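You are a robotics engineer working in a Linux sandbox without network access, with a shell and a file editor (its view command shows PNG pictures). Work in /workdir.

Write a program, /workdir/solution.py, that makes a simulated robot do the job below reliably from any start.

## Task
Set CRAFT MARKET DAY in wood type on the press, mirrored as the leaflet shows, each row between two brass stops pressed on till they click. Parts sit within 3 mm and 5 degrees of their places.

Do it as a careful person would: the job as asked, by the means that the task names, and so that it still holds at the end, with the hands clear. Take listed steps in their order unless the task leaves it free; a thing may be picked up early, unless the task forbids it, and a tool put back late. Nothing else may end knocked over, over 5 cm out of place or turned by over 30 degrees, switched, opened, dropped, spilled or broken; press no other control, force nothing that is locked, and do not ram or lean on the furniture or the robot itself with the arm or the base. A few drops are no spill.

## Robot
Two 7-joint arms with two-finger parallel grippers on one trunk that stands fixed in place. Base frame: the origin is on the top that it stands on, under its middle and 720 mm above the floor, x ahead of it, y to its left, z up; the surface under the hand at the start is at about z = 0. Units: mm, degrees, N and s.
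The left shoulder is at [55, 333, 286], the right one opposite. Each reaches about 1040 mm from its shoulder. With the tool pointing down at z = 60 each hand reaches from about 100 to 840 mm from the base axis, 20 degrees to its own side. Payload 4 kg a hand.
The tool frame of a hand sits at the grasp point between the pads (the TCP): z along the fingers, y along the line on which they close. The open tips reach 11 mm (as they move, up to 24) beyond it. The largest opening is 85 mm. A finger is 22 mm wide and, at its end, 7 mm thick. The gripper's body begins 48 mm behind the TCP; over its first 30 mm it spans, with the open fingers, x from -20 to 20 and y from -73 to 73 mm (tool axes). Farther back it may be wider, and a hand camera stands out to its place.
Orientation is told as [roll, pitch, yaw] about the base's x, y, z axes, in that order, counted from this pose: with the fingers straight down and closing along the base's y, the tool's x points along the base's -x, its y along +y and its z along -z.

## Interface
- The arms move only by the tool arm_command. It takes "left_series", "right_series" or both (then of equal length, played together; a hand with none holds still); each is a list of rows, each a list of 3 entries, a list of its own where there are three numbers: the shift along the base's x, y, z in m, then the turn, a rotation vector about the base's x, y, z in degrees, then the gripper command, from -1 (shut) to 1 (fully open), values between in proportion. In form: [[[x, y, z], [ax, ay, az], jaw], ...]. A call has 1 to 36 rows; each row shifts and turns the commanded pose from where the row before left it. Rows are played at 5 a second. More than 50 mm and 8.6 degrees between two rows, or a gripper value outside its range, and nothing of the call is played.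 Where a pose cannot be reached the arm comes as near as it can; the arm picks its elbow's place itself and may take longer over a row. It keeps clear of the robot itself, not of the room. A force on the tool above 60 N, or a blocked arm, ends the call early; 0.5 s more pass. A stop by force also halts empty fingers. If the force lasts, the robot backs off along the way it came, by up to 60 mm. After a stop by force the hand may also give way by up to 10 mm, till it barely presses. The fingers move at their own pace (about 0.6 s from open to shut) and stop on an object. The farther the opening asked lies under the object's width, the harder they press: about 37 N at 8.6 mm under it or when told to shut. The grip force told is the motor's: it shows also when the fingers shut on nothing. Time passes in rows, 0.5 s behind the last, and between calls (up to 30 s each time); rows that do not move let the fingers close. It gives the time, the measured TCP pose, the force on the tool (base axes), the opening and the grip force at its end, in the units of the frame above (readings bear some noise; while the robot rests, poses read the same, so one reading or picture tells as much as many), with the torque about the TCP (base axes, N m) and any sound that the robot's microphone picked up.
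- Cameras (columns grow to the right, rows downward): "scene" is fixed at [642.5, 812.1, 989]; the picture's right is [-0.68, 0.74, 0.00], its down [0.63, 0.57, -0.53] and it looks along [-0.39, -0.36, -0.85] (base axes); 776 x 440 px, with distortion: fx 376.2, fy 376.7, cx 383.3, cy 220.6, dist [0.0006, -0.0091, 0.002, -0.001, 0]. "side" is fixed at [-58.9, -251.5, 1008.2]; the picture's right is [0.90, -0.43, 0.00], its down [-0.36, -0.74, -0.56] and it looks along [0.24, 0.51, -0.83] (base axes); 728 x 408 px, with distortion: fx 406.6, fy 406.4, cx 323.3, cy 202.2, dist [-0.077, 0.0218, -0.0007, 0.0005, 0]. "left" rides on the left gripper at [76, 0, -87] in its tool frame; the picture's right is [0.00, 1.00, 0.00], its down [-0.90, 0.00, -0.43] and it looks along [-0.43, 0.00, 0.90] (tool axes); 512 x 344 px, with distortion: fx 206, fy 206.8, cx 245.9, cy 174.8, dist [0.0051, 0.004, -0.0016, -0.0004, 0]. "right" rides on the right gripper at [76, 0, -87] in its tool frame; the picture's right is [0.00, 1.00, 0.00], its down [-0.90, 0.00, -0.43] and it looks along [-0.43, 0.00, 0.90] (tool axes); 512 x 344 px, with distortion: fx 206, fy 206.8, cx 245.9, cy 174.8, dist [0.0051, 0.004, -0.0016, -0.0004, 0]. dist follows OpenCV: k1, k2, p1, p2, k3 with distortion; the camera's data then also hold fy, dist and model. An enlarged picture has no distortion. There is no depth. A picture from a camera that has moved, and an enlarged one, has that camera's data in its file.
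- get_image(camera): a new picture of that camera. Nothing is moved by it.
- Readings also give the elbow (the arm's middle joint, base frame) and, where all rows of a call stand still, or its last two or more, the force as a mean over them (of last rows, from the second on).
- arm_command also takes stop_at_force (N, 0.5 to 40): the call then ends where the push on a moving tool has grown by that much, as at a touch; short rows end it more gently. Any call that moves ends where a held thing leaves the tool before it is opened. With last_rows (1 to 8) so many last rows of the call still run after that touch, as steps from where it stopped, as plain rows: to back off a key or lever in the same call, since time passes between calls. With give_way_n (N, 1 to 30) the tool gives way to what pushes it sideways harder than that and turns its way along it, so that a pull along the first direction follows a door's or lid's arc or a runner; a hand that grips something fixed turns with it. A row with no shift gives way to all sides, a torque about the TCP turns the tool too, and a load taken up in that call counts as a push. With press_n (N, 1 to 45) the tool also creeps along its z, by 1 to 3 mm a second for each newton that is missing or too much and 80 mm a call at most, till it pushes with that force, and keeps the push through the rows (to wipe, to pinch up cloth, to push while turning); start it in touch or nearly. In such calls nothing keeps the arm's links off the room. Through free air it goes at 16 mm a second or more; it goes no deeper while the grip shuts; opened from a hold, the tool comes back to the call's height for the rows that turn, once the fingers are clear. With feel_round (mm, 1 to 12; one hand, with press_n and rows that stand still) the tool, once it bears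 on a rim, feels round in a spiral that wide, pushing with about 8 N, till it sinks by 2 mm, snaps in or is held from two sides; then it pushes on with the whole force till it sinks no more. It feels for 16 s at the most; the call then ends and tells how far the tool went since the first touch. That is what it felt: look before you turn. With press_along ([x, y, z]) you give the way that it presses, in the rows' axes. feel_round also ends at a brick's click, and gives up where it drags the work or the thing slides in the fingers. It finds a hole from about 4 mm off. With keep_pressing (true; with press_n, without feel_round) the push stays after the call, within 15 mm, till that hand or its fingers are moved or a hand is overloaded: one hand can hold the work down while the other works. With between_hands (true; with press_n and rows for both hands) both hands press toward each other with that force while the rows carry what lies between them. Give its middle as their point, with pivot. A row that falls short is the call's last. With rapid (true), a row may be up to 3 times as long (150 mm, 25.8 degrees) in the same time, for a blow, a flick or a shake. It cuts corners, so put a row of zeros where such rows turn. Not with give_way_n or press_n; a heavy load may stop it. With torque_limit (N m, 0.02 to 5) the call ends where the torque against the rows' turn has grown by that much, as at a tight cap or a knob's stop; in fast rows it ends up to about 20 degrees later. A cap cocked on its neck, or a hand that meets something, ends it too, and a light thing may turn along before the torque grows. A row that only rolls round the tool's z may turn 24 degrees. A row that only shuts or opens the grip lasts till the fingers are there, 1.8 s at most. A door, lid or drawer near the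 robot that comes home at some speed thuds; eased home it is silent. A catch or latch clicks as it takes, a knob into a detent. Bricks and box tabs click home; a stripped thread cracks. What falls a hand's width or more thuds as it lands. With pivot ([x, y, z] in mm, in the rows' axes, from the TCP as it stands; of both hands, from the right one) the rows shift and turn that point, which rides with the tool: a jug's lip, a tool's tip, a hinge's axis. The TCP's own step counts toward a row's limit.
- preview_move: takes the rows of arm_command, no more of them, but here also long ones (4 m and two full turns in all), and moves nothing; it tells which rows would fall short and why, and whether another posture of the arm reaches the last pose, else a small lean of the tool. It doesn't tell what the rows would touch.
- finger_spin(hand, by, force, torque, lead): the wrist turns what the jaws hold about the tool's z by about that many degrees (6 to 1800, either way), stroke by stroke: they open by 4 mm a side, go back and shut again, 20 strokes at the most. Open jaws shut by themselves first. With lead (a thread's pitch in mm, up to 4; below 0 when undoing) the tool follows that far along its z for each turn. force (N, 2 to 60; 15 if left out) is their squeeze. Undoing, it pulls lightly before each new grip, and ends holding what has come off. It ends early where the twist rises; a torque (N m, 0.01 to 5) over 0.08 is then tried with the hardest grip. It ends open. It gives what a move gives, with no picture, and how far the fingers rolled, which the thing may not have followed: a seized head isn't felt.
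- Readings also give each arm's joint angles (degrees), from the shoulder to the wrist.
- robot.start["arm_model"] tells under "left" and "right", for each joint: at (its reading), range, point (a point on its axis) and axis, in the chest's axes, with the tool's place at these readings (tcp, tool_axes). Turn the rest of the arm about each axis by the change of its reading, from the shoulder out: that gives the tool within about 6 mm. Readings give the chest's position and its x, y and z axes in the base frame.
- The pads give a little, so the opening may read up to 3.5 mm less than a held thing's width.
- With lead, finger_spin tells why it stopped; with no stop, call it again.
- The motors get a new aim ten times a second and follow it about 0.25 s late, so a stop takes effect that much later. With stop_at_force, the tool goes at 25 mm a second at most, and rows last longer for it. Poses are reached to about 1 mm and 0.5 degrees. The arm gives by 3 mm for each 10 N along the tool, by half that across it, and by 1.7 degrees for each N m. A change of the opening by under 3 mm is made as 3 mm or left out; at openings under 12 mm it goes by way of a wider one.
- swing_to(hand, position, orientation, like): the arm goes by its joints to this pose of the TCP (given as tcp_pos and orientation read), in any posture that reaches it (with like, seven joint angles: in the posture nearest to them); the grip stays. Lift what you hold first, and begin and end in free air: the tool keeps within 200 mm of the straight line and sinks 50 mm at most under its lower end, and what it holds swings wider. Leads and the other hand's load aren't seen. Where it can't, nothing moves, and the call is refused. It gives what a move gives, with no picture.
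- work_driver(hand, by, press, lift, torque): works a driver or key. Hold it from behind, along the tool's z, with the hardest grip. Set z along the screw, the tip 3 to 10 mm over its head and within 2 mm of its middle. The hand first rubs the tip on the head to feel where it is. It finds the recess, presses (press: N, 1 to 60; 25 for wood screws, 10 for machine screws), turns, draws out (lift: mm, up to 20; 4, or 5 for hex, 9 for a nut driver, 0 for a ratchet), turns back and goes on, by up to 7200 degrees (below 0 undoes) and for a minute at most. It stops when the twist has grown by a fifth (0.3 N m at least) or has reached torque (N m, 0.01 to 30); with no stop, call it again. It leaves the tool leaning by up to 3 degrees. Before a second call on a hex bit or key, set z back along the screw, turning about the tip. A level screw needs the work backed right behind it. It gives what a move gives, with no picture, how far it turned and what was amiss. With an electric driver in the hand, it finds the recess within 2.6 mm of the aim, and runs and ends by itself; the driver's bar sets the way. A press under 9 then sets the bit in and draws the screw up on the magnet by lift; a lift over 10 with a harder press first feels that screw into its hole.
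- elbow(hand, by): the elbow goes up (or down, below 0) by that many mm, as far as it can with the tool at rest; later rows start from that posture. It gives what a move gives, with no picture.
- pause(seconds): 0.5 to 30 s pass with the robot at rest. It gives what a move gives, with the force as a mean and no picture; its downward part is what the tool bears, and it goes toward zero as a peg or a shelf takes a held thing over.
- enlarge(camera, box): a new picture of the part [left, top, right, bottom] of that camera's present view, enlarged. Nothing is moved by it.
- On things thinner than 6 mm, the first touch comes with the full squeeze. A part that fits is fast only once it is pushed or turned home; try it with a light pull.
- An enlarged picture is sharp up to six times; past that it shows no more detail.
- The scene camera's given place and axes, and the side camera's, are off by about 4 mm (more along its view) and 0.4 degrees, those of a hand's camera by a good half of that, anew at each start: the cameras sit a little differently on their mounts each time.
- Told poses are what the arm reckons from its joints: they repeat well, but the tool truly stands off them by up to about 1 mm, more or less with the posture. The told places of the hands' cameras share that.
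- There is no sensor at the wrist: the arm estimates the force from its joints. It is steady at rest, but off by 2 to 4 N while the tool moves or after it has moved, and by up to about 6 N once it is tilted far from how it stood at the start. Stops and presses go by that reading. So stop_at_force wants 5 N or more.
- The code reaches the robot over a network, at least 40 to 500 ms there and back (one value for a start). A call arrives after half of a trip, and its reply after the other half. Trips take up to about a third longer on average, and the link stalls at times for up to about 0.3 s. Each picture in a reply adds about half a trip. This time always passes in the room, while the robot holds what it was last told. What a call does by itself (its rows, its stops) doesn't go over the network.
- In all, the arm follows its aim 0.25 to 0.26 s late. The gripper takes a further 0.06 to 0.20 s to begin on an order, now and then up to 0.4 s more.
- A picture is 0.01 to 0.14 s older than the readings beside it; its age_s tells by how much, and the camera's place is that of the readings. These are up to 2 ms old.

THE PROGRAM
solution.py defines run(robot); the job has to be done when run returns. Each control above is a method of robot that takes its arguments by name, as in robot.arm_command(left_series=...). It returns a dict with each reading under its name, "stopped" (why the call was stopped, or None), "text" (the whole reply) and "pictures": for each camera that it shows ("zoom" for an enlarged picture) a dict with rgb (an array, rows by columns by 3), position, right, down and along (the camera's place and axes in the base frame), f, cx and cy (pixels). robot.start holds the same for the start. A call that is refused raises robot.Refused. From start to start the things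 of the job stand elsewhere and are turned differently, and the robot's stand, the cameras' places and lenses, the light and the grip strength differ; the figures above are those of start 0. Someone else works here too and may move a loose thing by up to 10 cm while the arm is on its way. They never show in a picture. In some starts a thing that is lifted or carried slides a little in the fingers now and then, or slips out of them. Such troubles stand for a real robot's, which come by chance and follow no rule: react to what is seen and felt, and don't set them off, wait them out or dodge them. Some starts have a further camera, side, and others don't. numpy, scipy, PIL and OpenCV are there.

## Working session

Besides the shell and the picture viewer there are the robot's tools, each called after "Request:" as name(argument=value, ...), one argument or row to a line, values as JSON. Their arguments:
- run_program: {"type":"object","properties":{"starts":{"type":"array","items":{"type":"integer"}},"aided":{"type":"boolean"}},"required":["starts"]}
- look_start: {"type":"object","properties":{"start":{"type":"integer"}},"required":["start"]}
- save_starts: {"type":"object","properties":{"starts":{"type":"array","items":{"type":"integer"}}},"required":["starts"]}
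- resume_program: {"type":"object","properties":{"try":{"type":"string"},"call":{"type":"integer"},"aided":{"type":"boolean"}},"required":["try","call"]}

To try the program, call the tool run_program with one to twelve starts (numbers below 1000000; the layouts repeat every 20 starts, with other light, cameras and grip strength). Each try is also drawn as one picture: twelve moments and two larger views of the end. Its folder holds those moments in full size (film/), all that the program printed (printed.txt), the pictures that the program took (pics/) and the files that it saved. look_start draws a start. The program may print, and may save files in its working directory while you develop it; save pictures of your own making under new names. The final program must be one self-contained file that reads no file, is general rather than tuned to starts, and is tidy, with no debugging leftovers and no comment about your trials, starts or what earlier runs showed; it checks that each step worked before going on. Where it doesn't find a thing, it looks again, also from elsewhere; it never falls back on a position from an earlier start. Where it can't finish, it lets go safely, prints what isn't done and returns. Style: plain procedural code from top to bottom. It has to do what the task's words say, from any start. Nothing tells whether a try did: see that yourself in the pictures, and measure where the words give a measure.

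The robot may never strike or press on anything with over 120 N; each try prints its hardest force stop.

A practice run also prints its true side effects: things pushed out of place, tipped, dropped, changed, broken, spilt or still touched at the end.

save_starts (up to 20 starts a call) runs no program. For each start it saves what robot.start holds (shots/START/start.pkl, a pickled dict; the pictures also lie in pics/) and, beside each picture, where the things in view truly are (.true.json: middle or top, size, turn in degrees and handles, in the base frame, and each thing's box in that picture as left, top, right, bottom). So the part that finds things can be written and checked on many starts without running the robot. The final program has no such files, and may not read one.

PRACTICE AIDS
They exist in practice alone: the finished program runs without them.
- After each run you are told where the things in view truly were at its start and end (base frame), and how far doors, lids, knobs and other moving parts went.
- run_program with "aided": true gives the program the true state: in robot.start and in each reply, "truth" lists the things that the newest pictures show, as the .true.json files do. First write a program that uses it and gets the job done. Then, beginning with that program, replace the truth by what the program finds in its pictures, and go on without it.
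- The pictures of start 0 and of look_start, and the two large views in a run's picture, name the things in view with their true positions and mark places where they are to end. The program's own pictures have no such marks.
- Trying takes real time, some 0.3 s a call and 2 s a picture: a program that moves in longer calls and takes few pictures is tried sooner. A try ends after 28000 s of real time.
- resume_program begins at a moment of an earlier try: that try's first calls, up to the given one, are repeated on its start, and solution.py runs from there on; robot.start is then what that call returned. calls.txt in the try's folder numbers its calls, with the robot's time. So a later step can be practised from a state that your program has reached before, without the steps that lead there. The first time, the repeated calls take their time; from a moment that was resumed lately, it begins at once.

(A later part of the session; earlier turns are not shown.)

```bash
cd /workdir && cat src/s4_plan.py src/s5_move.py
```

```text
# ---------------------------------------------------------------- keeping clear

ROOMY = 10.0


def solid(pose, xs, ys, zs, radius=0.0):
    """A box whose upright edges are padded by a radius."""
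    spans = np.array([xs, ys, zs], float)
    return Record(into=inv(pose @ shift(*spans.mean(1))), half=(spans[:, 1] - spans[:, 0]) / 2, radius=radius)


def rod(a, b, radius, beyond=0.0):
    along = np.subtract(b, a)
    axis = np.cross((0, 0, 1), along)
    angle = math.degrees(math.atan2(norm(axis), along[2]))
    pose = shift(*a) @ turn(*(axis * angle / (norm(axis) + 1e-9)))
    return solid(pose, (0, 0), (0, 0), (-beyond, norm(along) + beyond), radius)


def part_solid(part):
    if part.kind == STOP:
        return solid(part.pose, (0, 0), (0, 0), (0, STOP_HEIGHT), 10)
    half = WIDTH[part.kind] / 2
    return solid(part.pose, (-half, half), (-LENGTH / 2, LENGTH / 2), (0, TYPE_HEIGHT))


def walls(job):
    return [solid(job.press, (-2000, 2000), (480, 900), (0, 2000)),
            solid(job.press, (-2000, -950), (-2000, 500), (0, 2000))]


def fixtures(job):
    """The bench, the press, the leaflet, the wall with its shelf, and the robot's fixed parts."""
    press, base = job.press, np.eye(4)
    things = [solid(base, (-3000, 3000), (-3000, 3000), (-500, 0)),
              solid(press, (-172, 172), (-118, 215), (0, BED)),
              rod(*apply(press, [(-150, 172, 66), (150, 172, 66)]), 24),
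              solid(press, (-167, 167), (163, 181), (0, 144)),
              solid(press, (-800, 800), (305, 500), (772, 1100)),
              solid(press, (380, 1000), (300, 500), (0, 75)),
              solid(base, (0, 0), (0, 0), (0, 47), 53),
              solid(base, (0, 0), (0, 0), (0, 100), 38),
              solid(base, (-83, 70), (-21, 21), (92, 109), 6),
              solid(base, (-83, -83), (0, 0), (92, 120), 35),
              rod((0, 0, 107), (-225, 0, 900), 27)] + walls(job)
    for side in (-1, 1):
        things.append(solid(press @ shift(160 * side), (-11, 11), (-118, 215), (0, 31)))
        things.append(solid(press @ shift(159 * side), (-11, 11), (140, 205), (0, 99)))
        things.append(solid(press @ shift(540 * side), (-15, 15), (420, 500), (650, 780)))
        things += [solid(press @ shift(181 * side, y), (-12, 12), (-13, 13), (0, 14)) for y in (-98, 170)]
    things += [solid(press, (-148, 148), (y - 4, y + 4), (0, BAR_TOP)) for _, y in ROWS]
    things += [solid(press, (x, x), (y, y), (0, PIN_TOP), 3) for x, y in PINS]
    for x, y, _ in job.shoulder.values():
        things += [solid(base, (x, x), (y, y), (0, 345), 56), solid(base, (x - 66, x), (y - 32, y + 32), (0, 150))]
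    if job.leaflet is None:
        return things + [solid(press, (-800, -100), (100, 500), (0, 275))]
    return things + [solid(job.leaflet @ turn(x=-LEAFLET_LEAN), (-225, 225), (-8, 20), (-10, 310)),
                     solid(job.leaflet, (-225, 225), (65, 200), (0, 150))]


def arm_solids(job, hand, tool):
    arm = posture(job, hand, tool[None])
    joints = [job.shoulder[hand], arm.elbow[0], arm.wrist[0], tool[:3, 3]]
    return [rod(a, b, radius, 45) for a, b, radius in zip(joints, joints[1:], (70, 70, 95))]


def obstacles(job, hand, without=None, parked=False):
    """All that this hand has to keep clear of; the other arm is where it stands now, or parked."""
    other = other_hand(hand)
    tool = job.home[other] if parked else tool_now(job, other)
    parts = [part for part in job.loose + job.placed if part is not without]
    return fixtures(job) + arm_solids(job, other, tool) + [part_solid(part) for part in parts]


def distance(thing, points):
    x, y, z = np.moveaxis(abs(apply(thing.into, points)) - thing.half, -1, 0)
    flat = np.hypot(np.maximum(x, 0), np.maximum(y, 0)) + np.minimum(np.maximum(x, y), 0) - thing.radius
    return np.hypot(np.maximum(flat, 0), np.maximum(z, 0)) + np.minimum(np.maximum(flat, z), 0)


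def posture(job, hand, tools):
    """How the arm stands for each tool pose with its elbow up, and how far that is from its limits."""
    shoulder = job.shoulder[hand]
    wrist = tools[:, :3, 3] - HAND_LENGTH * tools[:, :3, 2]
    x, y, z = (wrist - shoulder).T
    span, bearing = np.sqrt(x * x + y * y + z * z), np.arctan2(y, x)
    rise = np.arctan2(z, np.hypot(x, y)) + np.arccos(
        np.clip((UPPER_ARM ** 2 + span ** 2 - FOREARM ** 2) / (2 * UPPER_ARM * span), -1, 1))
    elbow = shoulder + UPPER_ARM * np.c_[np.cos(rise) * np.cos(bearing), np.cos(rise) * np.sin(bearing), np.sin(rise)]
    forearm = (wrist - elbow) / norm(wrist - elbow, axis=1, keepdims=True)
    across = np.c_[np.sin(bearing), -np.cos(bearing), 0 * bearing]
    m = np.stack([np.cross(across, forearm), across, forearm], axis=1) @ tools[:, :3, :3]
    twist = np.degrees(np.arctan2(m[:, 1, 0] - m[:, 0, 1], m[:, 0, 0] + m[:, 1, 1]))
    bend = np.degrees(np.arccos(np.clip(m[:, 2, 2], -1, 1)))
    roll = np.degrees(np.arctan2(-m[:, 1, 2], -m[:, 0, 2]))
    # A hand that comes into line with the forearm lets the wrist flip over.
    droop = np.degrees(np.arctan2(-m[:, 0, 2], m[:, 2, 2]))
    stretch = np.min([span - SHORTEST, LONGEST - span, 4 * (114 - bend), 4 * (droop - 11),
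                      4 * (86 - np.degrees(rise)), 4 * (168 - abs(np.degrees(bearing)))], axis=0)
    return Record(wrist=wrist, elbow=elbow, bearing=np.degrees(bearing), twist=twist, stretch=stretch,
                  winding=np.minimum(178 - abs(twist), 205 - abs(twist - roll)))


def clearance(job, hand, tools, shape, things):
    """For each tool pose the least gap between the hand or its arm and the things, up to ROOMY."""
    gap = np.full(len(tools), ROOMY)
    for group in shape:
        middle = (group[:, :3].min(0) + group[:, :3].max(0)) / 2
        size = (norm(group[:, :3] - middle, axis=1) + group[:, 3]).max()
        middles = tools[:, :3, :3] @ middle + tools[:, :3, 3]
        for thing in things:
            near = np.flatnonzero((distance(thing, middles) - size < gap) & (gap > -6))
            if len(near):
                points = group[:, :3] @ tools[near, :3, :3].transpose(0, 2, 1) + tools[near, None, :3, 3]
                gap[near] = np.minimum(gap[near], (distance(thing, points) - group[:, 3]).min(1))
    arm = posture(job, hand, tools)
    links = np.concatenate([np.linspace(arm.wrist, arm.elbow, 6), np.linspace(arm.elbow, job.shoulder[hand], 7)[1:4]])
    for thing in things:
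        if thing.half[2] > 60:
            gap = np.minimum(gap, distance(thing, links).min(0) - 52)
    return gap


def strain(job, hand, tools, shape, things, heights=(0,)):
    """How awkward each tool pose is, also when raised by these heights; infinite where it won't do."""
    cost = np.zeros(len(tools))
    for height in heights:
        arm = posture(job, hand, shift(z=height) @ tools)
        here = 2 * np.maximum(1 - arm.stretch / 45, 0) ** 2 + 2 * np.maximum(1 - arm.winding / 45, 0) ** 2
        cost = np.maximum(cost, np.where((arm.stretch > 4) & (arm.winding > 2), here, np.inf))
    gap = np.full(len(tools), ROOMY)
    for height in heights:
        left = np.flatnonzero(np.isfinite(cost) & (gap > 1))
        gap[left] = np.minimum(gap[left], clearance(job, hand, shift(z=height) @ tools[left], shape, things))
    return np.where(gap > 1, cost + 4 * np.maximum(1 - gap / 5, 0) ** 2, np.inf)


# ---------------------------------------------------------------- ways for a hand

EFFORT = np.array([1, 1, 1.5, 1.5, 1.5, 1.5])


def tools_from(coords):
    """Tool poses from rows of x, y, z, yaw, tilt and roll."""
    coords = np.reshape(coords, (-1, 6))
    tools = np.tile(np.eye(4), (len(coords), 1, 1))
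    tools[:, :3, :3] = Rotation.from_euler("ZYX", coords[:, 3:], degrees=True).as_matrix()
    tools[:, :3, 3] = coords[:, :3]
    return tools @ DOWN


def coords_of(tool):
    return np.r_[tool[:3, 3], Rotation.from_matrix((tool @ DOWN)[:3, :3]).as_euler("ZYX", degrees=True)]


def headings(tools):
    return np.degrees(np.arctan2(-tools[..., 0, 1], tools[..., 1, 1]))


def coords_along(waypoints, length, angle):
    """Coordinates along a way, in steps of at most this length and angle."""
    coords = [waypoints[:1]]
    for a, b in zip(waypoints, waypoints[1:]):
        turning = math.hypot(abs(b[3] - a[3]) + abs(b[5] - a[5]), b[4] - a[4])
        count = math.ceil(max(norm(b[:3] - a[:3]) / length, turning / angle, 1e-6))
        coords.append(np.linspace(a, b, count + 1)[1:])
    return np.vstack(coords)


def steps_along(waypoints, length, angle):
    return tools_from(coords_along(waypoints, length, angle))


def detours(a, b, climb):
    """The straight way between two rows of coordinates and ways over random waypoints, the shortest first."""
    chance, ways = np.random.default_rng(1), [np.array([a, b])]
    for count in (1, 2) * 240:
        vias = a + (b - a) * np.sort(chance.uniform(0, 1, (count, 3)), axis=0)[:, [0, 0, 0, 1, 2, 2]]
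        vias[:, 4:] *= np.clip(chance.uniform(-0.3, 1.7), 0, 1)
        vias += chance.uniform(0.1, 1) * chance.normal(size=(count, 6)) * (150, 150, 0, 35, 15 * (climb > 50), 0)
        vias[:, 2] += climb * chance.uniform(0, 1) ** 2
        ways.append(np.vstack([a, vias, b]))
    return sorted(ways, key=lambda way: norm(np.diff(way, axis=0) * EFFORT, axis=1).sum())


def lattice(job, hand, top, shape, things):
    """The coordinates of upright tool poses all round the arm's base that are free and no higher than top."""
    radii, heights = (230, 245, 260, 295, 340, 400, 470, 540), [z for z in (95, 120, 160, 220, 290) if z <= top]
    bearing, radius, z, twist = np.array(list(itertools.product(range(-160, 161, 10), radii, heights, range(-165, 166, 22)))).T
    x, y = job.shoulder[hand][:2, None] + radius * np.array([np.cos(np.radians(bearing)), np.sin(np.radians(bearing))])
    nodes = np.c_[x, y, z, bearing + 180 - twist, 0 * z, 0 * z]
    nodes = nodes[posture(job, hand, tools_from(nodes)).stretch > 14]
    return nodes[clearance(job, hand, tools_from(nodes), shape, things) >= ROOMY]


def lattice_ways(nodes, is_clear):
    """Yields clear ways from the first node to the second over the others."""
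    tree = cKDTree(nodes * EFFORT)
    links = tree.sparse_distance_matrix(tree, 95, output_type="coo_matrix").tolil()
    for end in (0, 1):
        lengths, near = tree.query(tree.data[end], min(150, len(nodes)))
        links[end, near] = links[near, end] = lengths ** 2 / 60
    links, passable = links.tocsr(), functools.cache(lambda i, j: is_clear(nodes[[i, j]]))
    for _ in range(120):
        lengths, onward = dijkstra(links, indices=1, return_predecessors=True)
        if np.isinf(lengths[0]):
            return
        path = [0]
        while path[-1] != 1:
            path.append(onward[path[-1]])
        blocked = [link for link in zip(path, path[1:]) if not passable(*link)]
        for i, j in blocked or zip(path, path[1:]):
            links[j, i] = np.inf
        if not blocked:
            kept = [0]
            while kept[-1] != 1:
                kept.append(next(j for j in path[::-1] if passable(kept[-1], j)))
            yield nodes[kept]


def routes(job, hand, start, goal, shape, things, climb, twist_now):
    """Yields clear ways from one tool pose to another as waypoints, the simple ones first."""
    ends = np.array([start, goal])
    a, b, arm = coords_of(start), coords_of(goal), posture(job, hand, ends)
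    twist = twist_now + wrap(arm.twist[0] - twist_now)
    # Yaws are counted so that they tell how far the wrist is wound.
    for coords, yaw in zip((a, b), arm.bearing + 180 - (twist, arm.twist[1])):
        coords[3] = yaw + wrap(coords[3] - yaw)
    end_gaps = clearance(job, hand, ends, shape, things) - 0.5

    def is_clear(way):
        coords = coords_along(way, 14, 4)
        tools = tools_from(coords)
        along = posture(job, hand, tools)
        twists = along.bearing + 180 - coords[:, 3]
        twists += wrap(along.twist - twists)
        if along.stretch.min() < min(arm.stretch.min() - 1, 12) or abs(twists).max() > max(178, abs(twist) + 2):
            return False
        if along.winding.min() < min(arm.winding.min() - 8, 0) and abs(twist) < 170:
            return False
        needed = np.minimum(np.min(end_gaps + norm((coords[:, None] - (a, b)) * EFFORT, axis=2) / 12, axis=1), 8)
        return all((clearance(job, hand, tools[part], shape, things) >= needed[part]).all()
                   for part in (slice(len(tools) // 2 % 5, None, 5), slice(None)))

    yield from itertools.islice(filter(is_clear, detours(a, b, climb)), 0, 24, 6)
    nodes = lattice(job, hand, max(a[2], b[2], 90) + 35 + climb, shape, things)
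    yield from itertools.islice(lattice_ways(np.vstack([a, b, nodes]), is_clear), 3)


def home_of(job, hand):
    """A place where the arm waits, high up and away from the press."""
    x, y, _ = job.shoulder[hand]
    bearings = np.arange(-140, 141, 10)
    tools = tools_from([(x + radius * math.cos(math.radians(b)), y + radius * math.sin(math.radians(b)), z, b + 180, 0, 0)
                        for radius, z in ((330, 170), (360, 230), (430, 310)) for b in bearings])
    wide = [group + (0, 0, 0, 25) for group in hand_shape(85)]
    cost = strain(job, hand, tools, wide, fixtures(job))
    outward = np.sign(y) * (tools[:, 1, 3] - y)
    from_press = norm(tools[:, :2, 3] - job.press[:2, 3], axis=1)
    return tools[np.argmin(100 * cost - np.minimum(outward, 160) - np.minimum(from_press, 380) - 0.3 * tools[:, 0, 3])]


def sight_gap(job, target, eyes):
    """How narrowly the lines of sight from these eyes to a place miss the tall fixtures."""
    rays = np.linspace(target, eyes, 24)
    gaps = np.min([distance(thing, rays) for thing in fixtures(job)[1:]], axis=0)
    return np.where(rays[..., 2] > 65, gaps, np.inf).min(0)


def viewpoints(job, hand, target, distance_off, best_slant):
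    """Tool poses from which the hand's camera sees the target ahead of the fingers, and their strain."""
    tools = tools_from([(0, 0, 0, yaw, tilt, 0) for yaw in range(0, 360, 15) for tilt in (0, 10, 20, 30, 40, 50)])
    sight = CAMERA @ turn(x=10) @ shift(z=distance_off)
    tools[:, :3, 3] = target - (tools @ sight)[:, :3, 3]
    slant = np.degrees(np.arccos(np.clip(-(tools @ sight)[:, 2, 2], -1, 1)))
    wide = [group + (0, 0, 0, 15) for group in hand_shape(85)]
    things = obstacles(job, hand, parked=True)
    hidden = np.clip(1 - sight_gap(job, target, (tools @ CAMERA)[:, :3, 3]) / 30, 0, 2)
    poorness = ((slant - best_slant) / 30) ** 2 + 2 * hidden
    return tools, strain(job, hand, tools, wide, things) + poorness


def other_hand(hand):
    return HANDS[1 - HANDS.index(hand)]


def tool_now(job, hand):
    turned = np.eye(4)
    turned[:3, :3] = Rotation.from_euler("xyz", job.now[hand + "_orientation"], degrees=True).as_matrix()
    return shift(*job.now[hand + "_tcp_pos"]) @ turned @ DOWN


# ---------------------------------------------------------------- moving and looking

def rows_through(job, hand, tools):
    jaw = float(np.clip(job.opening[hand] / 42.5 - 1, -1, 1))
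    return [[((b[:3, 3] - a[:3, 3]) / 1000).tolist(), six_of(b @ inv(a))[3:].tolist(), jaw]
            for a, b in zip(tools, tools[1:])]


def can_follow(job, hand, waypoints):
    """Asks the robot whether its arm gets through these waypoints."""
    reply = job.robot.preview_move(**{hand + "_series": rows_through(job, hand, steps_along(waypoints, 400, 60))})
    return "fall short" not in reply["text"]


def play(job, hand, rows, **options):
    """Plays rows till they end or something stops them; tells whether they ran to their end."""
    for first in range(0, len(rows), 36):
        job.now = job.robot.arm_command(**{hand + "_series": rows[first:first + 36]}, **options)
        job.clicks += "snap" in job.now["text"]
        if job.now["stopped"]:
            return False
    return True


def straight_to(job, hand, goal):
    a, b = coords_of(tool_now(job, hand)), coords_of(goal)
    b[3] = a[3] + wrap(b[3] - a[3])
    return np.array([a, b])


def move(job, hand, goal, step=30.0, **options):
    """A straight move to a tool pose nearby."""
    return play(job, hand, rows_through(job, hand, steps_along(straight_to(job, hand, goal), step, 8)), **options)


def set_opening(job, hand, opening):
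    job.opening[hand] = opening
    play(job, hand, rows_through(job, hand, [np.eye(4)] * 2))


def opening_now(job, hand):
    return float(job.now[hand + "_gripper_width"])


def twist_now(job, hand):
    angles = job.now[hand + "_joint angles"]
    return (angles[4] + angles[6]) * job.twist_sign[hand]


def is_flipped(job, hand):
    """Whether the upper arm or the wrist has turned over, which leaves them too little room to move."""
    angles = job.now[hand + "_joint angles"]
    return max(abs(angles[2]), abs(angles[4])) > 115


def raise_elbow(job, hand, allowed):
    """The elbow wanders off during long moves, while the ways are planned with it upright."""
    upright = posture(job, hand, tool_now(job, hand)[None])
    if norm(upright.elbow[0] - job.now[hand + "_elbow"]) > allowed and upright.winding[0] > 25:
        sunk = upright.elbow[0, 2] - job.now[hand + "_elbow"][2]
        job.now = job.robot.elbow(hand=hand, by=float(np.clip(sunk + 30, 30, 400)))


def follow(job, hand, way):
    """Goes along a way, in short stages where the elbow has little room; False if it does not arrive."""
    tools = steps_along(way, 25 if job.held else 45, 8)
    room = min(distance(thing, posture(job, hand, tools).elbow).min() for thing in walls(job)) - 55
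    stage = 4 if room < 150 or is_flipped(job, hand) else 8 if room < 250 else 18
    for first in range(0, len(tools) - 1, stage):
        if not play(job, hand, rows_through(job, hand, tools[first:first + stage + 1])):
            return False
        if norm(six_of(inv(tools[:first + stage + 1][-1]) @ tool_now(job, hand))) > 8:
            return False
        raise_elbow(job, hand, min(room / 3, 110))
    return True


def travel(job, hand, goal, shape=None, things=None, climb=250.0):
    """Takes the hand to a tool pose by a clear way; False if there is none."""
    shape = shape or hand_shape(round(max(opening_now(job, hand), job.opening[hand])))
    things = things or obstacles(job, hand)
    for way in routes(job, hand, tool_now(job, hand), goal, shape, things, climb, twist_now(job, hand)):
        if can_follow(job, hand, way):
            return follow(job, hand, way)
    return False


def look(job, hand, target=None, zoom=1.0):
    """A picture from a hand's camera, enlarged round the target, with the fingers marked as in the way."""
    lens = job.lens[hand]
    size = np.array(lens.rgb.shape[1::-1], float)
    lens.pose = tool_now(job, hand) @ CAMERA
    middle = size / 2 if target is None else project(lens, target)
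    middle = np.clip(middle, size / zoom / 2, size - size / zoom / 2)
    box = np.round(np.r_[middle - size / zoom / 2, middle + size / zoom / 2]).astype(int)
    shot = job.robot.enlarge(camera=hand, box=box.tolist())["pictures"]["zoom"]
    pic = picture_from(shot, job.mount[hand], job.balance[hand])
    pic.tool = pic.told @ inv(CAMERA)
    # Moves are commanded in the arm's own reckoning, which differs a little from the camera's.
    pic.to_arm = tool_now(job, hand) @ inv(pic.tool)
    return cover(pic, [apply(pic.tool, block) for block in gripper_blocks(opening_now(job, hand))])
```

```bash
cd /workdir && cat src/s6_prep.py src/s7_track.py
```

```text
# ---------------------------------------------------------------- getting to know the scene

def new_job(robot):
    start = robot.start
    job = Record(robot=robot, now=start, press=None, leaflet=None, held=None, clicks=0, upset=False, steps=[],
                 loose=[], placed=[], views=[], hints=[], scans=[], shunned=[], last_seen={},
                 lens={}, mount={}, balance={}, opening={}, shoulder={}, twist_sign={}, base_sign={}, home={})
    chest = np.eye(4)
    chest[:3] = np.c_[np.transpose(start["chest axes"]), start["chest position"]]
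    for hand in HANDS:
        model = start["arm_model"][hand]
        job.shoulder[hand] = apply(chest, (*model["point"][0][:2], model["point"][1][2]))
        job.twist_sign[hand] = np.sign(np.dot(model["axis"][6], model["tool_axes"][2]))
        job.base_sign[hand] = np.sign(model["axis"][0][2])
        job.lens[hand] = picture_from(start["pictures"][hand])
        job.mount[hand], job.balance[hand], job.opening[hand] = np.eye(4), np.ones(3), 85.0
    for name, shot in start["pictures"].items():
        pic = picture_from(shot)
        if name in HANDS:
            pic = cover(pic, [apply(tool_now(job, name), block) for block in gripper_blocks(85)], 4)
        job.views.append(pic)
    return job


def park(job, hand):
    """Takes an empty hand to its waiting place, by the joints if its posture allows no other way."""
    home = job.home[hand]
    arrived = norm(six_of(inv(home) @ tool_now(job, hand))) < 6 or (not is_flipped(job, hand) and travel(job, hand, home))
    if arrived and not is_flipped(job, hand):
        return
    here, tucked = tool_now(job, hand), home.copy()
    tucked[:3, 3] = *(0.65 * home[:2, 3] + 0.35 * job.shoulder[hand][:2]), 200
    like = [float(posture(job, hand, home[None]).bearing[0] * job.base_sign[hand]), 0, 0, 105, 0, 75, 0]
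    for start in [shift(z=max(height - here[2, 3], 0)) @ here for height in (300, 380, 230)] + [tucked]:
        if travel(job, hand, start):
            try:
                job.now = job.robot.swing_to(hand=hand, position=home[:3, 3].tolist(), like=like,
                                             orientation=[0.0, 0.0, float(coords_of(home)[3])])
                return
            except job.robot.Refused:
                continue
    raise Trouble(f"the {hand} hand finds no way to its waiting place")


def reach(job, hand, goal):
    """Takes an empty hand to a tool pose, with the other arm out of the way."""
    park(job, other_hand(hand))
    if not is_flipped(job, hand) and travel(job, hand, goal):
        return True
    park(job, hand)
    return travel(job, hand, goal)


def view(job, hand, target, distance_off, zoom, unlike, slant=0):
    """A picture of a place from above, taken with another yaw than those named; None if out of reach."""
    tools, cost = viewpoints(job, hand, target, distance_off, slant)
    yaws = np.array([coords_of(tool)[3] for tool in tools])
    cost += 0.2 * abs(wrap(yaws - coords_of(tool_now(job, hand))[3])) / 90
    for yaw in unlike:
        cost += 4 * np.maximum(1 - abs(wrap(yaws - yaw)) / 75, 0)
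    for index in np.argsort(cost)[:9:3]:
        if np.isfinite(cost[index]) and reach(job, hand, tools[index]):
            return look(job, hand, target, zoom)
    return None


def solve_mounts(job, sightings):
    """The press's pose and the cameras' true places on the hands, from sightings of the press."""
    def unpack(values):
        mounts = {hand: nudge(values[3 + 6 * k:9 + 6 * k]) for k, hand in enumerate(HANDS)}
        return job.press @ shift(*values[:2]) @ turn(z=values[2]), mounts

    def misfit(values):
        press, mounts = unpack(values)
        errors = [six_of(inv(press) @ told @ mounts[hand] @ seen) / (0.5, 0.5, 0.5, 0.3, 0.3, 0.1)
                  for hand, told, seen in sightings]
        return np.concatenate(errors + [values[3:] / np.tile((1.5, 1.5, 3, 0.3, 0.3, 0.3), 2)])

    job.press, job.mount = unpack(least_squares(misfit, np.zeros(15), loss="soft_l1").x)


def calibrate(job):
    """Each hand looks at the press from three sides."""
    pics, sightings = [], []
    for hand in HANDS:
        yaws = []
        for _ in range(5):
            pic = view(job, hand, apply(job.press, (0, 0, BAR_TOP)), 250, 1.5, yaws)
            if pic is None:
                break
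            yaws.append(coords_of(pic.tool)[3])
            pose, share = fit([pic], job.press, press_edges(), (10, 10, 4, 0.3, 0.3, 3),
                              [(0, 20, 2), (1, 20, 2), (2, 6, 3), (5, 4, 1)])
            if share > 0.5:
                pics.append((hand, pic))
                sightings.append((hand, pic.told, inv(pic.pose) @ pose))
                solve_mounts(job, sightings)
            if sum(h == hand for h, _ in pics) == 3:
                break
    if not pics:
        raise Trouble("the press is not where it seemed to be")
    for k, (hand, pic) in enumerate(pics):
        pic.pose = pic.told @ job.mount[hand]
        pose, _ = fit([pic], job.press, press_edges(), (2, 2, 2, 0.2, 0.2, 0.5))
        sightings[k] = (hand, pic.told, inv(pic.pose) @ pose)
        rgb, seen = plan_view(pic, pose @ shift(z=BED), np.arange(-130, 131, 5), np.array([-50, -36, -22, 22, 36, 50]))
        grey = np.median(rgb[seen], axis=0)
        job.balance[hand] = job.balance[hand] * (grey.mean() / grey) ** (1 / sum(h == hand for h, _ in pics))
    solve_mounts(job, sightings)


# ---------------------------------------------------------------- keeping track of the parts

SURVEY = ((330, 110), (330, -120), (0, -200), (-340, -120), (-340, 70))
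OUTSKIRTS = ((0, 0), (-480, 20), (500, 0), (250, -230), (-250, -230))
NEEDED = [STOP] * 6 + [kind for word, _ in ROWS for kind in word]


def leaflet_block(job, rim=0):
    return apply(job.leaflet @ turn(x=-LEAFLET_LEAN), corners((-220 - rim, 220 + rim), (-rim / 2, 5), (0, 305 + rim)))


def off_the_bench(job):
    """Blocks that hide the bench."""
    blocks = [apply(job.press, corners((-172, 172), (-118, 215), (0, 28))), leaflet_block(job),
              apply(job.press, np.vstack([corners((-169, 169), (140, 205), (0, 99)), corners((-167, 167), (172,), (144,))]))]
    return blocks + [apply(part.pose, hull_of(part.kind)) for part in job.placed + job.loose if lowest(part.kind, part.pose) > 12]


def known_blocks(job):
    """Blocks round all that is known and may look like wood or brass."""
    def post(x, y, radius, top):
        return np.vstack([ring(radius, 0, 12), ring(radius, top, 12)]) + (x, y, 0)

    blocks = [apply(job.press @ shift(z=BED), post(x, y, 5, PIN_TOP + 2 - BED)) for x, y in PINS]
    blocks += [apply(job.press, corners((-167, 167), (160, 184), (120, 146))),
               apply(job.press, corners((-41, 41), (-112, -103), (BED,)))]
    blocks += [post(x, y, 50, 200) for x, y, _ in job.shoulder.values()]
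    return blocks + [leaflet_block(job, 20)] + [apply(part.pose, hull_of(part.kind)) for part in job.placed + job.loose]


def centre_of(part):
    return (part.pose @ middle_of(part.kind))[:3, 3]


def coincide(a, b):
    return norm(centre_of(a) - centre_of(b)) < 16


def is_stray(part):
    """Whether a loose part lies in any other way than face up on the bench."""
    return lean_of(part.pose) > 7 or lowest(part.kind, part.pose) > 5


def forget(job, part):
    job.loose = [other for other in job.loose if not coincide(other, part)]


def lose(job, part):
    forget(job, part)
    job.last_seen[part.kind] = centre_of(part)


def is_gone(pic, part):
    """Whether the picture shows bare bench where the part should be."""
    pixels = project(pic, apply(part.pose, 0.6 * body_of(part.kind) + (0, 0, 4)))[None]
    seen = sample(pic.free, pixels, cv2.BORDER_CONSTANT) > 0
    return np.mean(seen & (greenness(sample(pic.rgb, pixels)) > 0)) > 0.4


def in_sight(job, pic, spot):
    seen = sample(pic.free, project(pic, spot + ring(20, 0, 8))[None], cv2.BORDER_CONSTANT)
    return seen.all() and norm(spot - pic.pose[:3, 3]) < 400 and sight_gap(job, spot, pic.pose[:3, 3]) > 20


def take_in(job, pic):
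    """Brings the lists of loose parts and of odd spots up to date with a picture; gives the parts that it shows."""
    parts = find_parts(pic, job.press, off_the_bench(job))
    for part in parts:
        part.range = norm(apply(inv(pic.pose), part.pose[:3, 3])) / part.share ** 2
        earlier = [old for old in job.loose if old.kind == part.kind and coincide(old, part)]
        if part.kind == STOP:
            part.pose = right_way_round([pic], turned_like(part.pose, earlier[0].pose) if earlier else part.pose)
        if not any(old.range < part.range and norm(centre_of(old) - centre_of(part)) < 5 for old in earlier):
            forget(job, part)
            job.loose.append(part)
    for old in list(job.loose):
        if not any(coincide(old, part) for part in parts) and is_gone(pic, old):
            lose(job, old)
    unseen = [spot for spot in job.hints if not in_sight(job, pic, spot)]
    job.hints = [spot for spot in odd_spots(pic, known_blocks(job), off_the_bench(job)) + unseen
                 if all(distance(part_solid(part), spot) > 6 for part in job.loose)]
    return parts


def missing(job):
    kinds = list(NEEDED)
    for part in job.placed + job.loose:
        if part.kind in kinds:
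            kinds.remove(part.kind)
    return kinds


def best_view(job, target, distance_off, zoom, unlike, slant):
    """A picture of a place from the hand that gets there more easily; None if neither does."""
    costs = {hand: viewpoints(job, hand, target, distance_off, slant)[1].min()
             + norm(target - job.shoulder[hand]) / 400 for hand in HANDS}
    for hand in sorted(HANDS, key=costs.get):
        pic = view(job, hand, target, distance_off, zoom, unlike, slant)
        if pic is not None:
            return pic
    return None


def scan(job, target, distance_off, zoom=1.3, slant=0):
    """Looks at a place from a side from which it has not been scanned lately."""
    unlike = [yaw for place, yaw in job.scans if norm(place - target) < 90][-3:]
    pic = best_view(job, target, distance_off, zoom, unlike, slant)
    if pic is not None:
        job.scans.append((target, headings(pic.tool)))
        job.views.append(pic)
        take_in(job, pic)
    return pic


def examine(job, spot):
    """Looks closely from three sides at something that may be a missing part."""
    kinds, pics = missing(job), []
    for slant in (0, 35, 35):
        pics.append(scan(job, spot, 190, 2.2, slant))
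        if not slant:
            spot = min((hint for hint in job.hints if norm(hint - spot) < 45), key=lambda hint: norm(hint - spot), default=None)
        if spot is None or missing(job) != kinds:
            return
    pics = [pic for pic in pics if pic is not None]
    part = match_anyhow(pics, known_blocks(job), kinds, spot) if len(pics) > 1 else None
    if part and not any(coincide(part, other) for other in job.loose + job.placed):
        job.loose.append(part)
        job.hints = [hint for hint in job.hints if distance(part_solid(part), hint) > 20]


def search(job, kind, tries):
    """Looks for a missing part where it was last seen, at odd spots from there outward, and all over the bench."""
    near = np.r_[job.last_seen.get(kind, job.press[:3, 3])[:2], 20]
    places = sorted((apply(job.press, (x, y, 20)) for x, y in SURVEY + OUTSKIRTS), key=lambda place: norm(place - near))
    places, visited = itertools.cycle([near, near] + places), []
    for attempt in range(tries):
        if kind not in missing(job):
            return
        costs = [norm(hint - near) + 300 * sum(norm(hint - place) < 40 for place in visited) for hint in job.hints]
        if attempt % 3 == 0 or min(costs, default=np.inf) > 150 + 40 * attempt:
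            scan(job, next(places), 280)
        else:
            visited.append(job.hints[np.argmin(costs)])
            examine(job, visited[-1])


def survey(job):
    for x, y in SURVEY:
        scan(job, apply(job.press, (x, y, 20)), 320)


def search_all(job, tries):
    for kind in sorted(set(missing(job))):
        search(job, kind, tries)


def see_again(job, pic, part):
    """Measures a loose part anew in a picture from close by; None if it is not there."""
    if sight_gap(job, centre_of(part), pic.pose[:3, 3]) < 10:
        return part
    found = [other for other in take_in(job, pic) if coincide(other, part)]
    if not found:
        pose, share = fit_level([pic], part.kind, part.pose, 6, 5)
        pose = right_way_round([pic], pose) if part.kind == STOP else pose
        found = [Record(kind=part.kind, pose=pose)] if share > 0.5 else []
    if not found or found[0].kind != part.kind:
        return None
    forget(job, part)
    job.loose.append(Record(kind=part.kind, pose=found[0].pose, range=0.0))
    return job.loose[-1]


def look_at_end(job, part):
    """Finds out at which end a lying stop has its hole."""
    across = math.degrees(math.atan2(part.pose[0, 2], -part.pose[1, 2]))
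    pic = best_view(job, centre_of(part), 190, 2.2, [across, across + 180], 45)
    if pic is not None and see_again(job, pic, part) is None:
        doubt(job, part)


def doubt(job, part):
    """Takes a part that is not as it seemed off the list and looks for it anew."""
    lose(job, part)
    search(job, part.kind, 12)
    return False
```

```bash
cd /workdir && cat src/s8_grip.py src/sa_main.py
```

```text
# ---------------------------------------------------------------- choosing a grip

CARRY_HEIGHT, JAW_ROOM = 61.0, 7.5
# The fingers close along one of a part's axes.
LENGTHWISE, CROSSWISE, FLATWISE = range(3)
JAW_LINES = (turn(), turn(z=90), turn(x=90))


def span_of(kind, jaws=LENGTHWISE):
    return WIDTH[kind] if kind == STOP else (LENGTH, WIDTH[kind], TYPE_HEIGHT)[jaws]


@functools.lru_cache(maxsize=None)
def grips_for(kind, jaws):
    """Ways to hold a part: tool poses in its frame, and how poorly each one holds."""
    pad = corners(np.linspace(-11, 11, 12), (0,), tip_of(span_of(kind, jaws)) - np.linspace(0, 30, 16))
    if kind == STOP:
        top, yaws, asides, floors = STOP_HEIGHT, (0,), (0, -4, 4), (3, 6)
    else:
        room = span_of(kind, CROSSWISE - jaws) / 2 - 7
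        top, yaws, floors = SHOULDER, (0, 180), (4, 9)
        asides = [aside for aside in (0, -6, 6, -12, 12) if abs(aside) <= room]
    tools, costs = [], []
    for yaw, tilt, aside, floor in itertools.product(yaws, (-20, -10, 0, 10, 20, 30, 40, 45, 50), asides, floors):
        tool = turn(y=tilt) @ DOWN
        points = apply(tool, pad)
        up = floor - points[:, 2].min()
        tools.append(JAW_LINES[jaws] @ turn(z=yaw) @ shift(aside - points[points[:, 2] + up <= top, 0].mean(), 0, up) @ tool)
        costs.append(0.6 * ((tilt - 3) / 30) ** 2 + 0.6 * (aside / 8) ** 2 + 0.9 * (floor > floors[0]))
    return np.array(tools), np.array(costs)


def lookalikes(kind, pose):
    """All the poses that a part in this pose may as well be said to have."""
    return np.array([pose @ turn(z=yaw) for yaw in (range(0, 360, 15) if kind == STOP else (0,))])


def raised(kind, pose):
    """A part's pose at the height at which it is carried."""
    return shift(z=max(CARRY_HEIGHT - lowest(kind, pose), 30)) @ pose


def grip_strain(job, hand, kind, pose, tools, span, without):
    """For each tool pose at a part: the strain of having the open hand there and above."""
    lift = (raised(kind, pose) - pose)[2, 3]
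    cost = strain(job, hand, tools, hand_shape(round(span + JAW_ROOM)), obstacles(job, hand, without, parked=True),
                  (0, lift / 2, lift))
    if without is not None:
        cost += 2 * (sight_gap(job, tools[:, :3, 3], (tools @ CAMERA)[:, :3, 3] + (0, 0, lift)) < 15)
    for shunned_hand, tool in job.shunned:
        if shunned_hand == hand:
            unlike = norm(tools[:, :3, 3] - tool[:3, 3], axis=1) / 15 + norm(tools[:, :3, :3] - tool[:3, :3], axis=(1, 2)) * 4
            cost += 6 * np.exp(-unlike)
    return cost


def holds(job, hand, kind, pose, part=None, jaws=LENGTHWISE):
    """For each grip: the best of the poses that a part lying here may be said to have, and the cost."""
    (grips, poorness), span, poses = grips_for(kind, jaws), span_of(kind, jaws), lookalikes(kind, pose)
    costs = grip_strain(job, hand, kind, pose, (poses[:, None] @ grips).reshape(-1, 4, 4), span, part).reshape(len(poses), -1)
    return [Record(hand=hand, kind=kind, part=part, span=span, grip=grip, pose=poses[costs[:, k].argmin()], rest=np.eye(4),
                   strain=costs[:, k].min(), cost=costs[:, k].min() + poorness[k] + jaws / 2)
            for k, grip in enumerate(grips)]


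def any_holds(job, part):
    """The best holds of a part that lies face up, for either hand and either line of the fingers."""
    return [hold for hand in HANDS for jaws in range(1 if part.kind == STOP else 2)
            for hold in cheapest(holds(job, hand, part.kind, part.pose, part, jaws), 2)]


def middle_grip(kind, jaws, turned, depth):
    """A tool pose in a part's frame, turned about its middle, with the fingertips this far beyond the middle."""
    return middle_of(kind) @ turned @ DOWN @ shift(z=depth - tip_of(span_of(kind, jaws)))


def turning_holds(job, hand, part, jaws):
    """Holds of a stray part, each with a side on which the hand can lay it down."""
    kind, span = part.kind, span_of(part.kind, jaws)
    depths = (4, 2, 0, -2) if kind == STOP else (7, 4, 1, -2, -6)
    choices = list(itertools.product((0,) if kind == STOP else (0, 180), range(0, 360, 5), range(len(depths))))
    grips = np.array([middle_grip(kind, jaws, JAW_LINES[jaws] @ turn(z=yaw) @ turn(y=angle), depths[k])
                      for yaw, angle, k in choices])
    poses = lookalikes(kind, part.pose)
    tools = poses[:, None] @ grips
    costs = 3 * (1 + tools[..., 2, 2]) + 6 * tools[..., 2, 1] ** 2 + [0.4 * k for _, _, k in choices]
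    fair = (tools[..., 2, 2] < -0.55) & (abs(tools[..., 2, 1]) < 0.65)
    costs[fair] += grip_strain(job, hand, kind, part.pose, tools[fair], span, part)
    costs[~fair] = np.inf
    found = []
    for side in SIDES:
        rest = shift(z=3) @ resting(kind, turn(*side))
        ends = rest @ grips
        tips = ends[:, 2, 3] + tip_of(span) * ends[:, 2, 2] - 11 * abs(ends[:, 2, 0])
        clear = (ends[:, 2, 2] < -0.55) & (tips > 2)
        total = np.where(clear, costs.min(0) + 3 * (1 + ends[:, 2, 2]) + abs(side[0]) / 9 + abs(side[1]) / 10, np.inf)
        found += [Record(hand=hand, kind=kind, part=part, span=span, grip=grips[k], side=side, rest=rest, cost=total[k],
                         pose=poses[costs[:, k].argmin()]) for k in np.argsort(total)[:9:3]]
    return found


def righting_holds(pick):
    """The holds with which the part, once it has been laid on a side, can be turned on toward face up."""
    kind, jaws, angle = pick.kind, CROSSWISE if pick.side[0] else LENGTHWISE, norm(pick.side)
    grips = [middle_grip(kind, jaws, turn(*np.multiply(pick.side, tilt / angle - 1)) @ JAW_LINES[jaws] @ turn(z=yaw), 2)
             for yaw in (0, 180) for tilt in (37, 53) if angle]
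    return [Record(hand=hand, kind=kind, part=pick.part, span=span_of(kind, jaws), grip=grip, rest=pick.rest, cost=0)
            for hand in HANDS for grip in grips]


def plan_of(hold, end, cost, final):
    return Record(hand=hold.hand, kind=hold.kind, part=hold.part, span=hold.span, grip=hold.grip, rest=hold.rest,
                  start=hold.pose, end=end, cost=cost, final=final, in_hand=inv(hold.grip))


def cheapest(options, count):
    return sorted((option for option in options if np.isfinite(option.cost)), key=lambda option: option.cost)[:count]


def best_of(options):
    return min(cheapest(options, 1), default=None)


def free_spots(job):
    """Level poses where the bench has been seen bare and nothing lies."""
    spots = apply(job.press, corners(np.arange(-520, 521, 40), np.arange(-280, 201, 40), (0,)))
    discs = spots[:, None] + np.vstack([ring(45, 0, 16), ring(22, 0, 8)])
    bare = np.any([((greenness(sample(pic.rgb, project(pic, discs))) > 0)
                    & (sample(pic.free, project(pic, discs), cv2.BORDER_CONSTANT) > 0)).all(1) for pic in job.views], axis=0)
    things = fixtures(job)[1:] + [part_solid(part) for part in job.loose]
    things += [solid(shift(x, y), (0, 0), (0, 0), (0, 30), 20) for x, y, _ in job.hints]
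    room = np.min([distance(thing, spots + (0, 0, 12)) for thing in things], axis=0)
    if not np.any(bare & (room > 52)):
        raise Trouble("there is no room on the bench")
    return [shift(*spot) @ turn(z=yaw_of(job.press)) for spot in spots[bare & (room > 52)]]


def strain_on_bench(job, hold, spots):
    """The part's poses at each spot and each of twelve yaws, and the strain of the hold there."""
    poses = np.array([spot @ turn(z=yaw) @ hold.rest for spot in spots for yaw in range(0, 360, 30)])
    return poses, grip_strain(job, hold.hand, hold.kind, poses[0], poses @ hold.grip, hold.span, hold.part)


def relay_plans(job, picks, puts=()):
    """Plans that lay a part down on the bench, where it can then be gripped with one of the holds in puts."""
    spots = free_spots(job)
    onward = np.min([strain_on_bench(job, put, spots)[1] + put.cost for put in puts], axis=0) if puts else 0
    if puts and puts[0].kind == STOP and lean_of(puts[0].rest) < 45:
        onward = np.repeat(onward.reshape(-1, 12).min(1), 12)
    plans = []
    for pick in picks:
        poses, costs = strain_on_bench(job, pick, spots)
        heading = headings(pick.pose @ pick.grip)
        costs += onward + pick.cost + 1.5
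        costs += [apart(pose, pick.pose) / 500 + apart(pose, job.press) / 800 + abs(wrap(yaw - heading)) / 400
                  for pose, yaw in zip(poses, headings(poses @ pick.grip))]
        plans.append(plan_of(pick, poses[costs.argmin()], costs.min(), False))
    return plans


def rescue_plan(job, part):
    """The best way to bring a stray part onto the bench or to turn it toward face up; None if there is none."""
    options = [hold for hand in HANDS for jaws in range(1 if part.kind == STOP else 3)
               for hold in turning_holds(job, hand, part, jaws)]
    plans = []
    for side in SIDES:
        picks = cheapest([hold for hold in options if hold.side == side], 4)
        if picks and all(picks[0].cost < plan.cost for plan in plans):
            plans += relay_plans(job, picks, righting_holds(picks[0]))
    return best_of(plans)


def clearing_plan(job, stray):
    """A way to take a loose part away from beside a stray one that the fingers can't get at; None if there is none."""
    near = [part for part in job.loose if not is_stray(part) and apart(part.pose, stray.pose) < 85]
    near.sort(key=lambda part: apart(part.pose, stray.pose))
    return next(filter(None, (best_of(relay_plans(job, any_holds(job, part))) for part in near)), None)


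def choose_plan(job, kind, goal):
    """The best way to bring a loose part of this kind to its goal, or nearer to it; None if there is none."""
    parts = [part for part in job.loose if part.kind == kind and not is_stray(part)]
    plans, puts = [], []
    for hand in HANDS:
        ends = holds(job, hand, kind, goal)
        puts += cheapest(ends, 3)
        for part in parts:
            plans += [plan_of(start, end.pose, start.cost + end.strain + apart(part.pose, goal) / 2000, True)
                      for start, end in zip(holds(job, hand, kind, part.pose, part), ends)]
    if puts and all(plan.cost > best_of(puts).cost + 2.5 for plan in plans):
        plans += relay_plans(job, cheapest([hold for part in parts for hold in any_holds(job, part)], 8), puts)
    return best_of(plans)


# ---------------------------------------------------------------- the job

def steps_of(job):
    """The leaflet's steps: name, kind and goal of each part."""
    stops = [Record(name=f"the {'right' if x > 0 else 'left'} stop of {word}", kind=STOP, goal=job.press @ shift(x, y, STOP_SEAT))
             for (x, y), (word, _) in zip(PINS, ROWS * 2)]
    letters = []
    for (word, y), (x, _) in zip(ROWS, PINS):
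        x -= WIDTH[STOP] / 2 + PLAY
        for kind in word:
            letters.append(Record(name=f"the {kind} of {word}", kind=kind, goal=job.press @ shift(x - WIDTH[kind] / 2, y, BED)))
            x -= WIDTH[kind] + PLAY
    return stops[:3] + letters + stops[3:]


def open_steps(job):
    return [step for step in job.steps if all(step.name != part.name for part in job.placed)]


def set_letters(job):
    return [part for part in job.placed if part.kind != STOP]


def take_back(job, part):
    """Counts a part that is not in its place as loose again, and with it the letters that follow in its row."""
    for other in list(job.placed):
        x, y, _ = (inv(part.goal) @ other.goal)[:3, 3]
        if other is part or (other.kind != STOP and part.kind != STOP and abs(y) < 20 and x < 0):
            job.placed = [kept for kept in job.placed if kept is not other]
            job.loose.append(Record(kind=other.kind, pose=other.pose, range=np.inf))


def set_part(job, step, plan):
    """Sets the held part and checks that it sits."""
    clicks = job.clicks
    place = deliver(job, plan)
    if place is None:
        job.upset = True
        return
    part = Record(**vars(step), pose=step.goal)
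    job.placed.append(part)
    sits = first_astray(job, [part], look(job, plan.hand, centre_of(part), 1.2)) is None
    if sits and (step.kind != STOP or press_home(job, part, place, plan.hand, clicks)):
        job.shunned = []
        # Before the last stops close the rows, all letters are looked over once more.
        job.upset |= step is job.steps[-4]
    else:
        shun(job, plan, plan.end)
        take_back(job, part)


def strays_of(job):
    return [part for part in job.loose if is_stray(part)]


def next_plan(job, step):
    """Stray parts are put right first; then the step's part is set, or laid down for a better grip."""
    for part in strays_of(job):
        if part.kind == STOP and abs(lean_of(part.pose) - 90) < 45:
            look_at_end(job, part)
    if all(part.kind != step.kind for part in job.loose):
        search(job, step.kind, 30)
    for plan_for, part in itertools.product((rescue_plan, clearing_plan), strays_of(job)[::-1]):
        plan = plan_for(job, part)
        if plan is not None:
            return plan
    return choose_plan(job, step.kind, step.goal)


def work_on(job, step):
    plan = next_plan(job, step)
    if plan is None:
        raise Trouble("a part that is needed can't be found or reached")
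    if not pick_up(job, plan):
        return
    if plan.final:
        set_part(job, step, plan)
    elif not lay_down(job, plan, plan.end):
        shun(job, plan, plan.end)
    if not free_hand(job):
        job.upset = True
        search(job, plan.kind, 20)


def get_ready(job):
    job.press, _ = find_press(job.views)
    job.leaflet, _ = find_leaflet(job.views, job.press)
    for hand in HANDS:
        job.home[hand] = home_of(job, hand)
    calibrate(job)
    survey(job)
    job.leaflet, _ = find_leaflet(job.views, job.press)
    search_all(job, 8)
    job.steps = steps_of(job)


def set_type(job):
    tries = collections.Counter()
    while open_steps(job):
        if job.upset and not strays_of(job):
            job.upset = False
            search_all(job, 4)
            part = first_astray(job, set_letters(job))
            if part:
                take_back(job, part)
        step = open_steps(job)[0]
        tries[step.name] += 1
        if tries[step.name] > 40:
            raise Trouble(f"{step.name} does not go into its place")
        if tries[step.name] % 10 == 0:
            survey(job)
            search_all(job, 8)
        work_on(job, step)
    part = first_astray(job, set_letters(job))
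    if part:
        take_back(job, part)
        raise Trouble(f"{part.name} is not seen in its place")


def run(robot):
    job = new_job(robot)
    try:
        get_ready(job)
        set_type(job)
    except (Trouble, robot.Refused) as trouble:
        print("Gave up:", trouble)
        print("Not done:", ", ".join(step.name for step in open_steps(job)) or "the whole job")
    try:
        free_hand(job)
        for hand in HANDS:
            park(job, hand)
    except (Trouble, robot.Refused) as trouble:
        print("The hands could not be taken away:", trouble)
```

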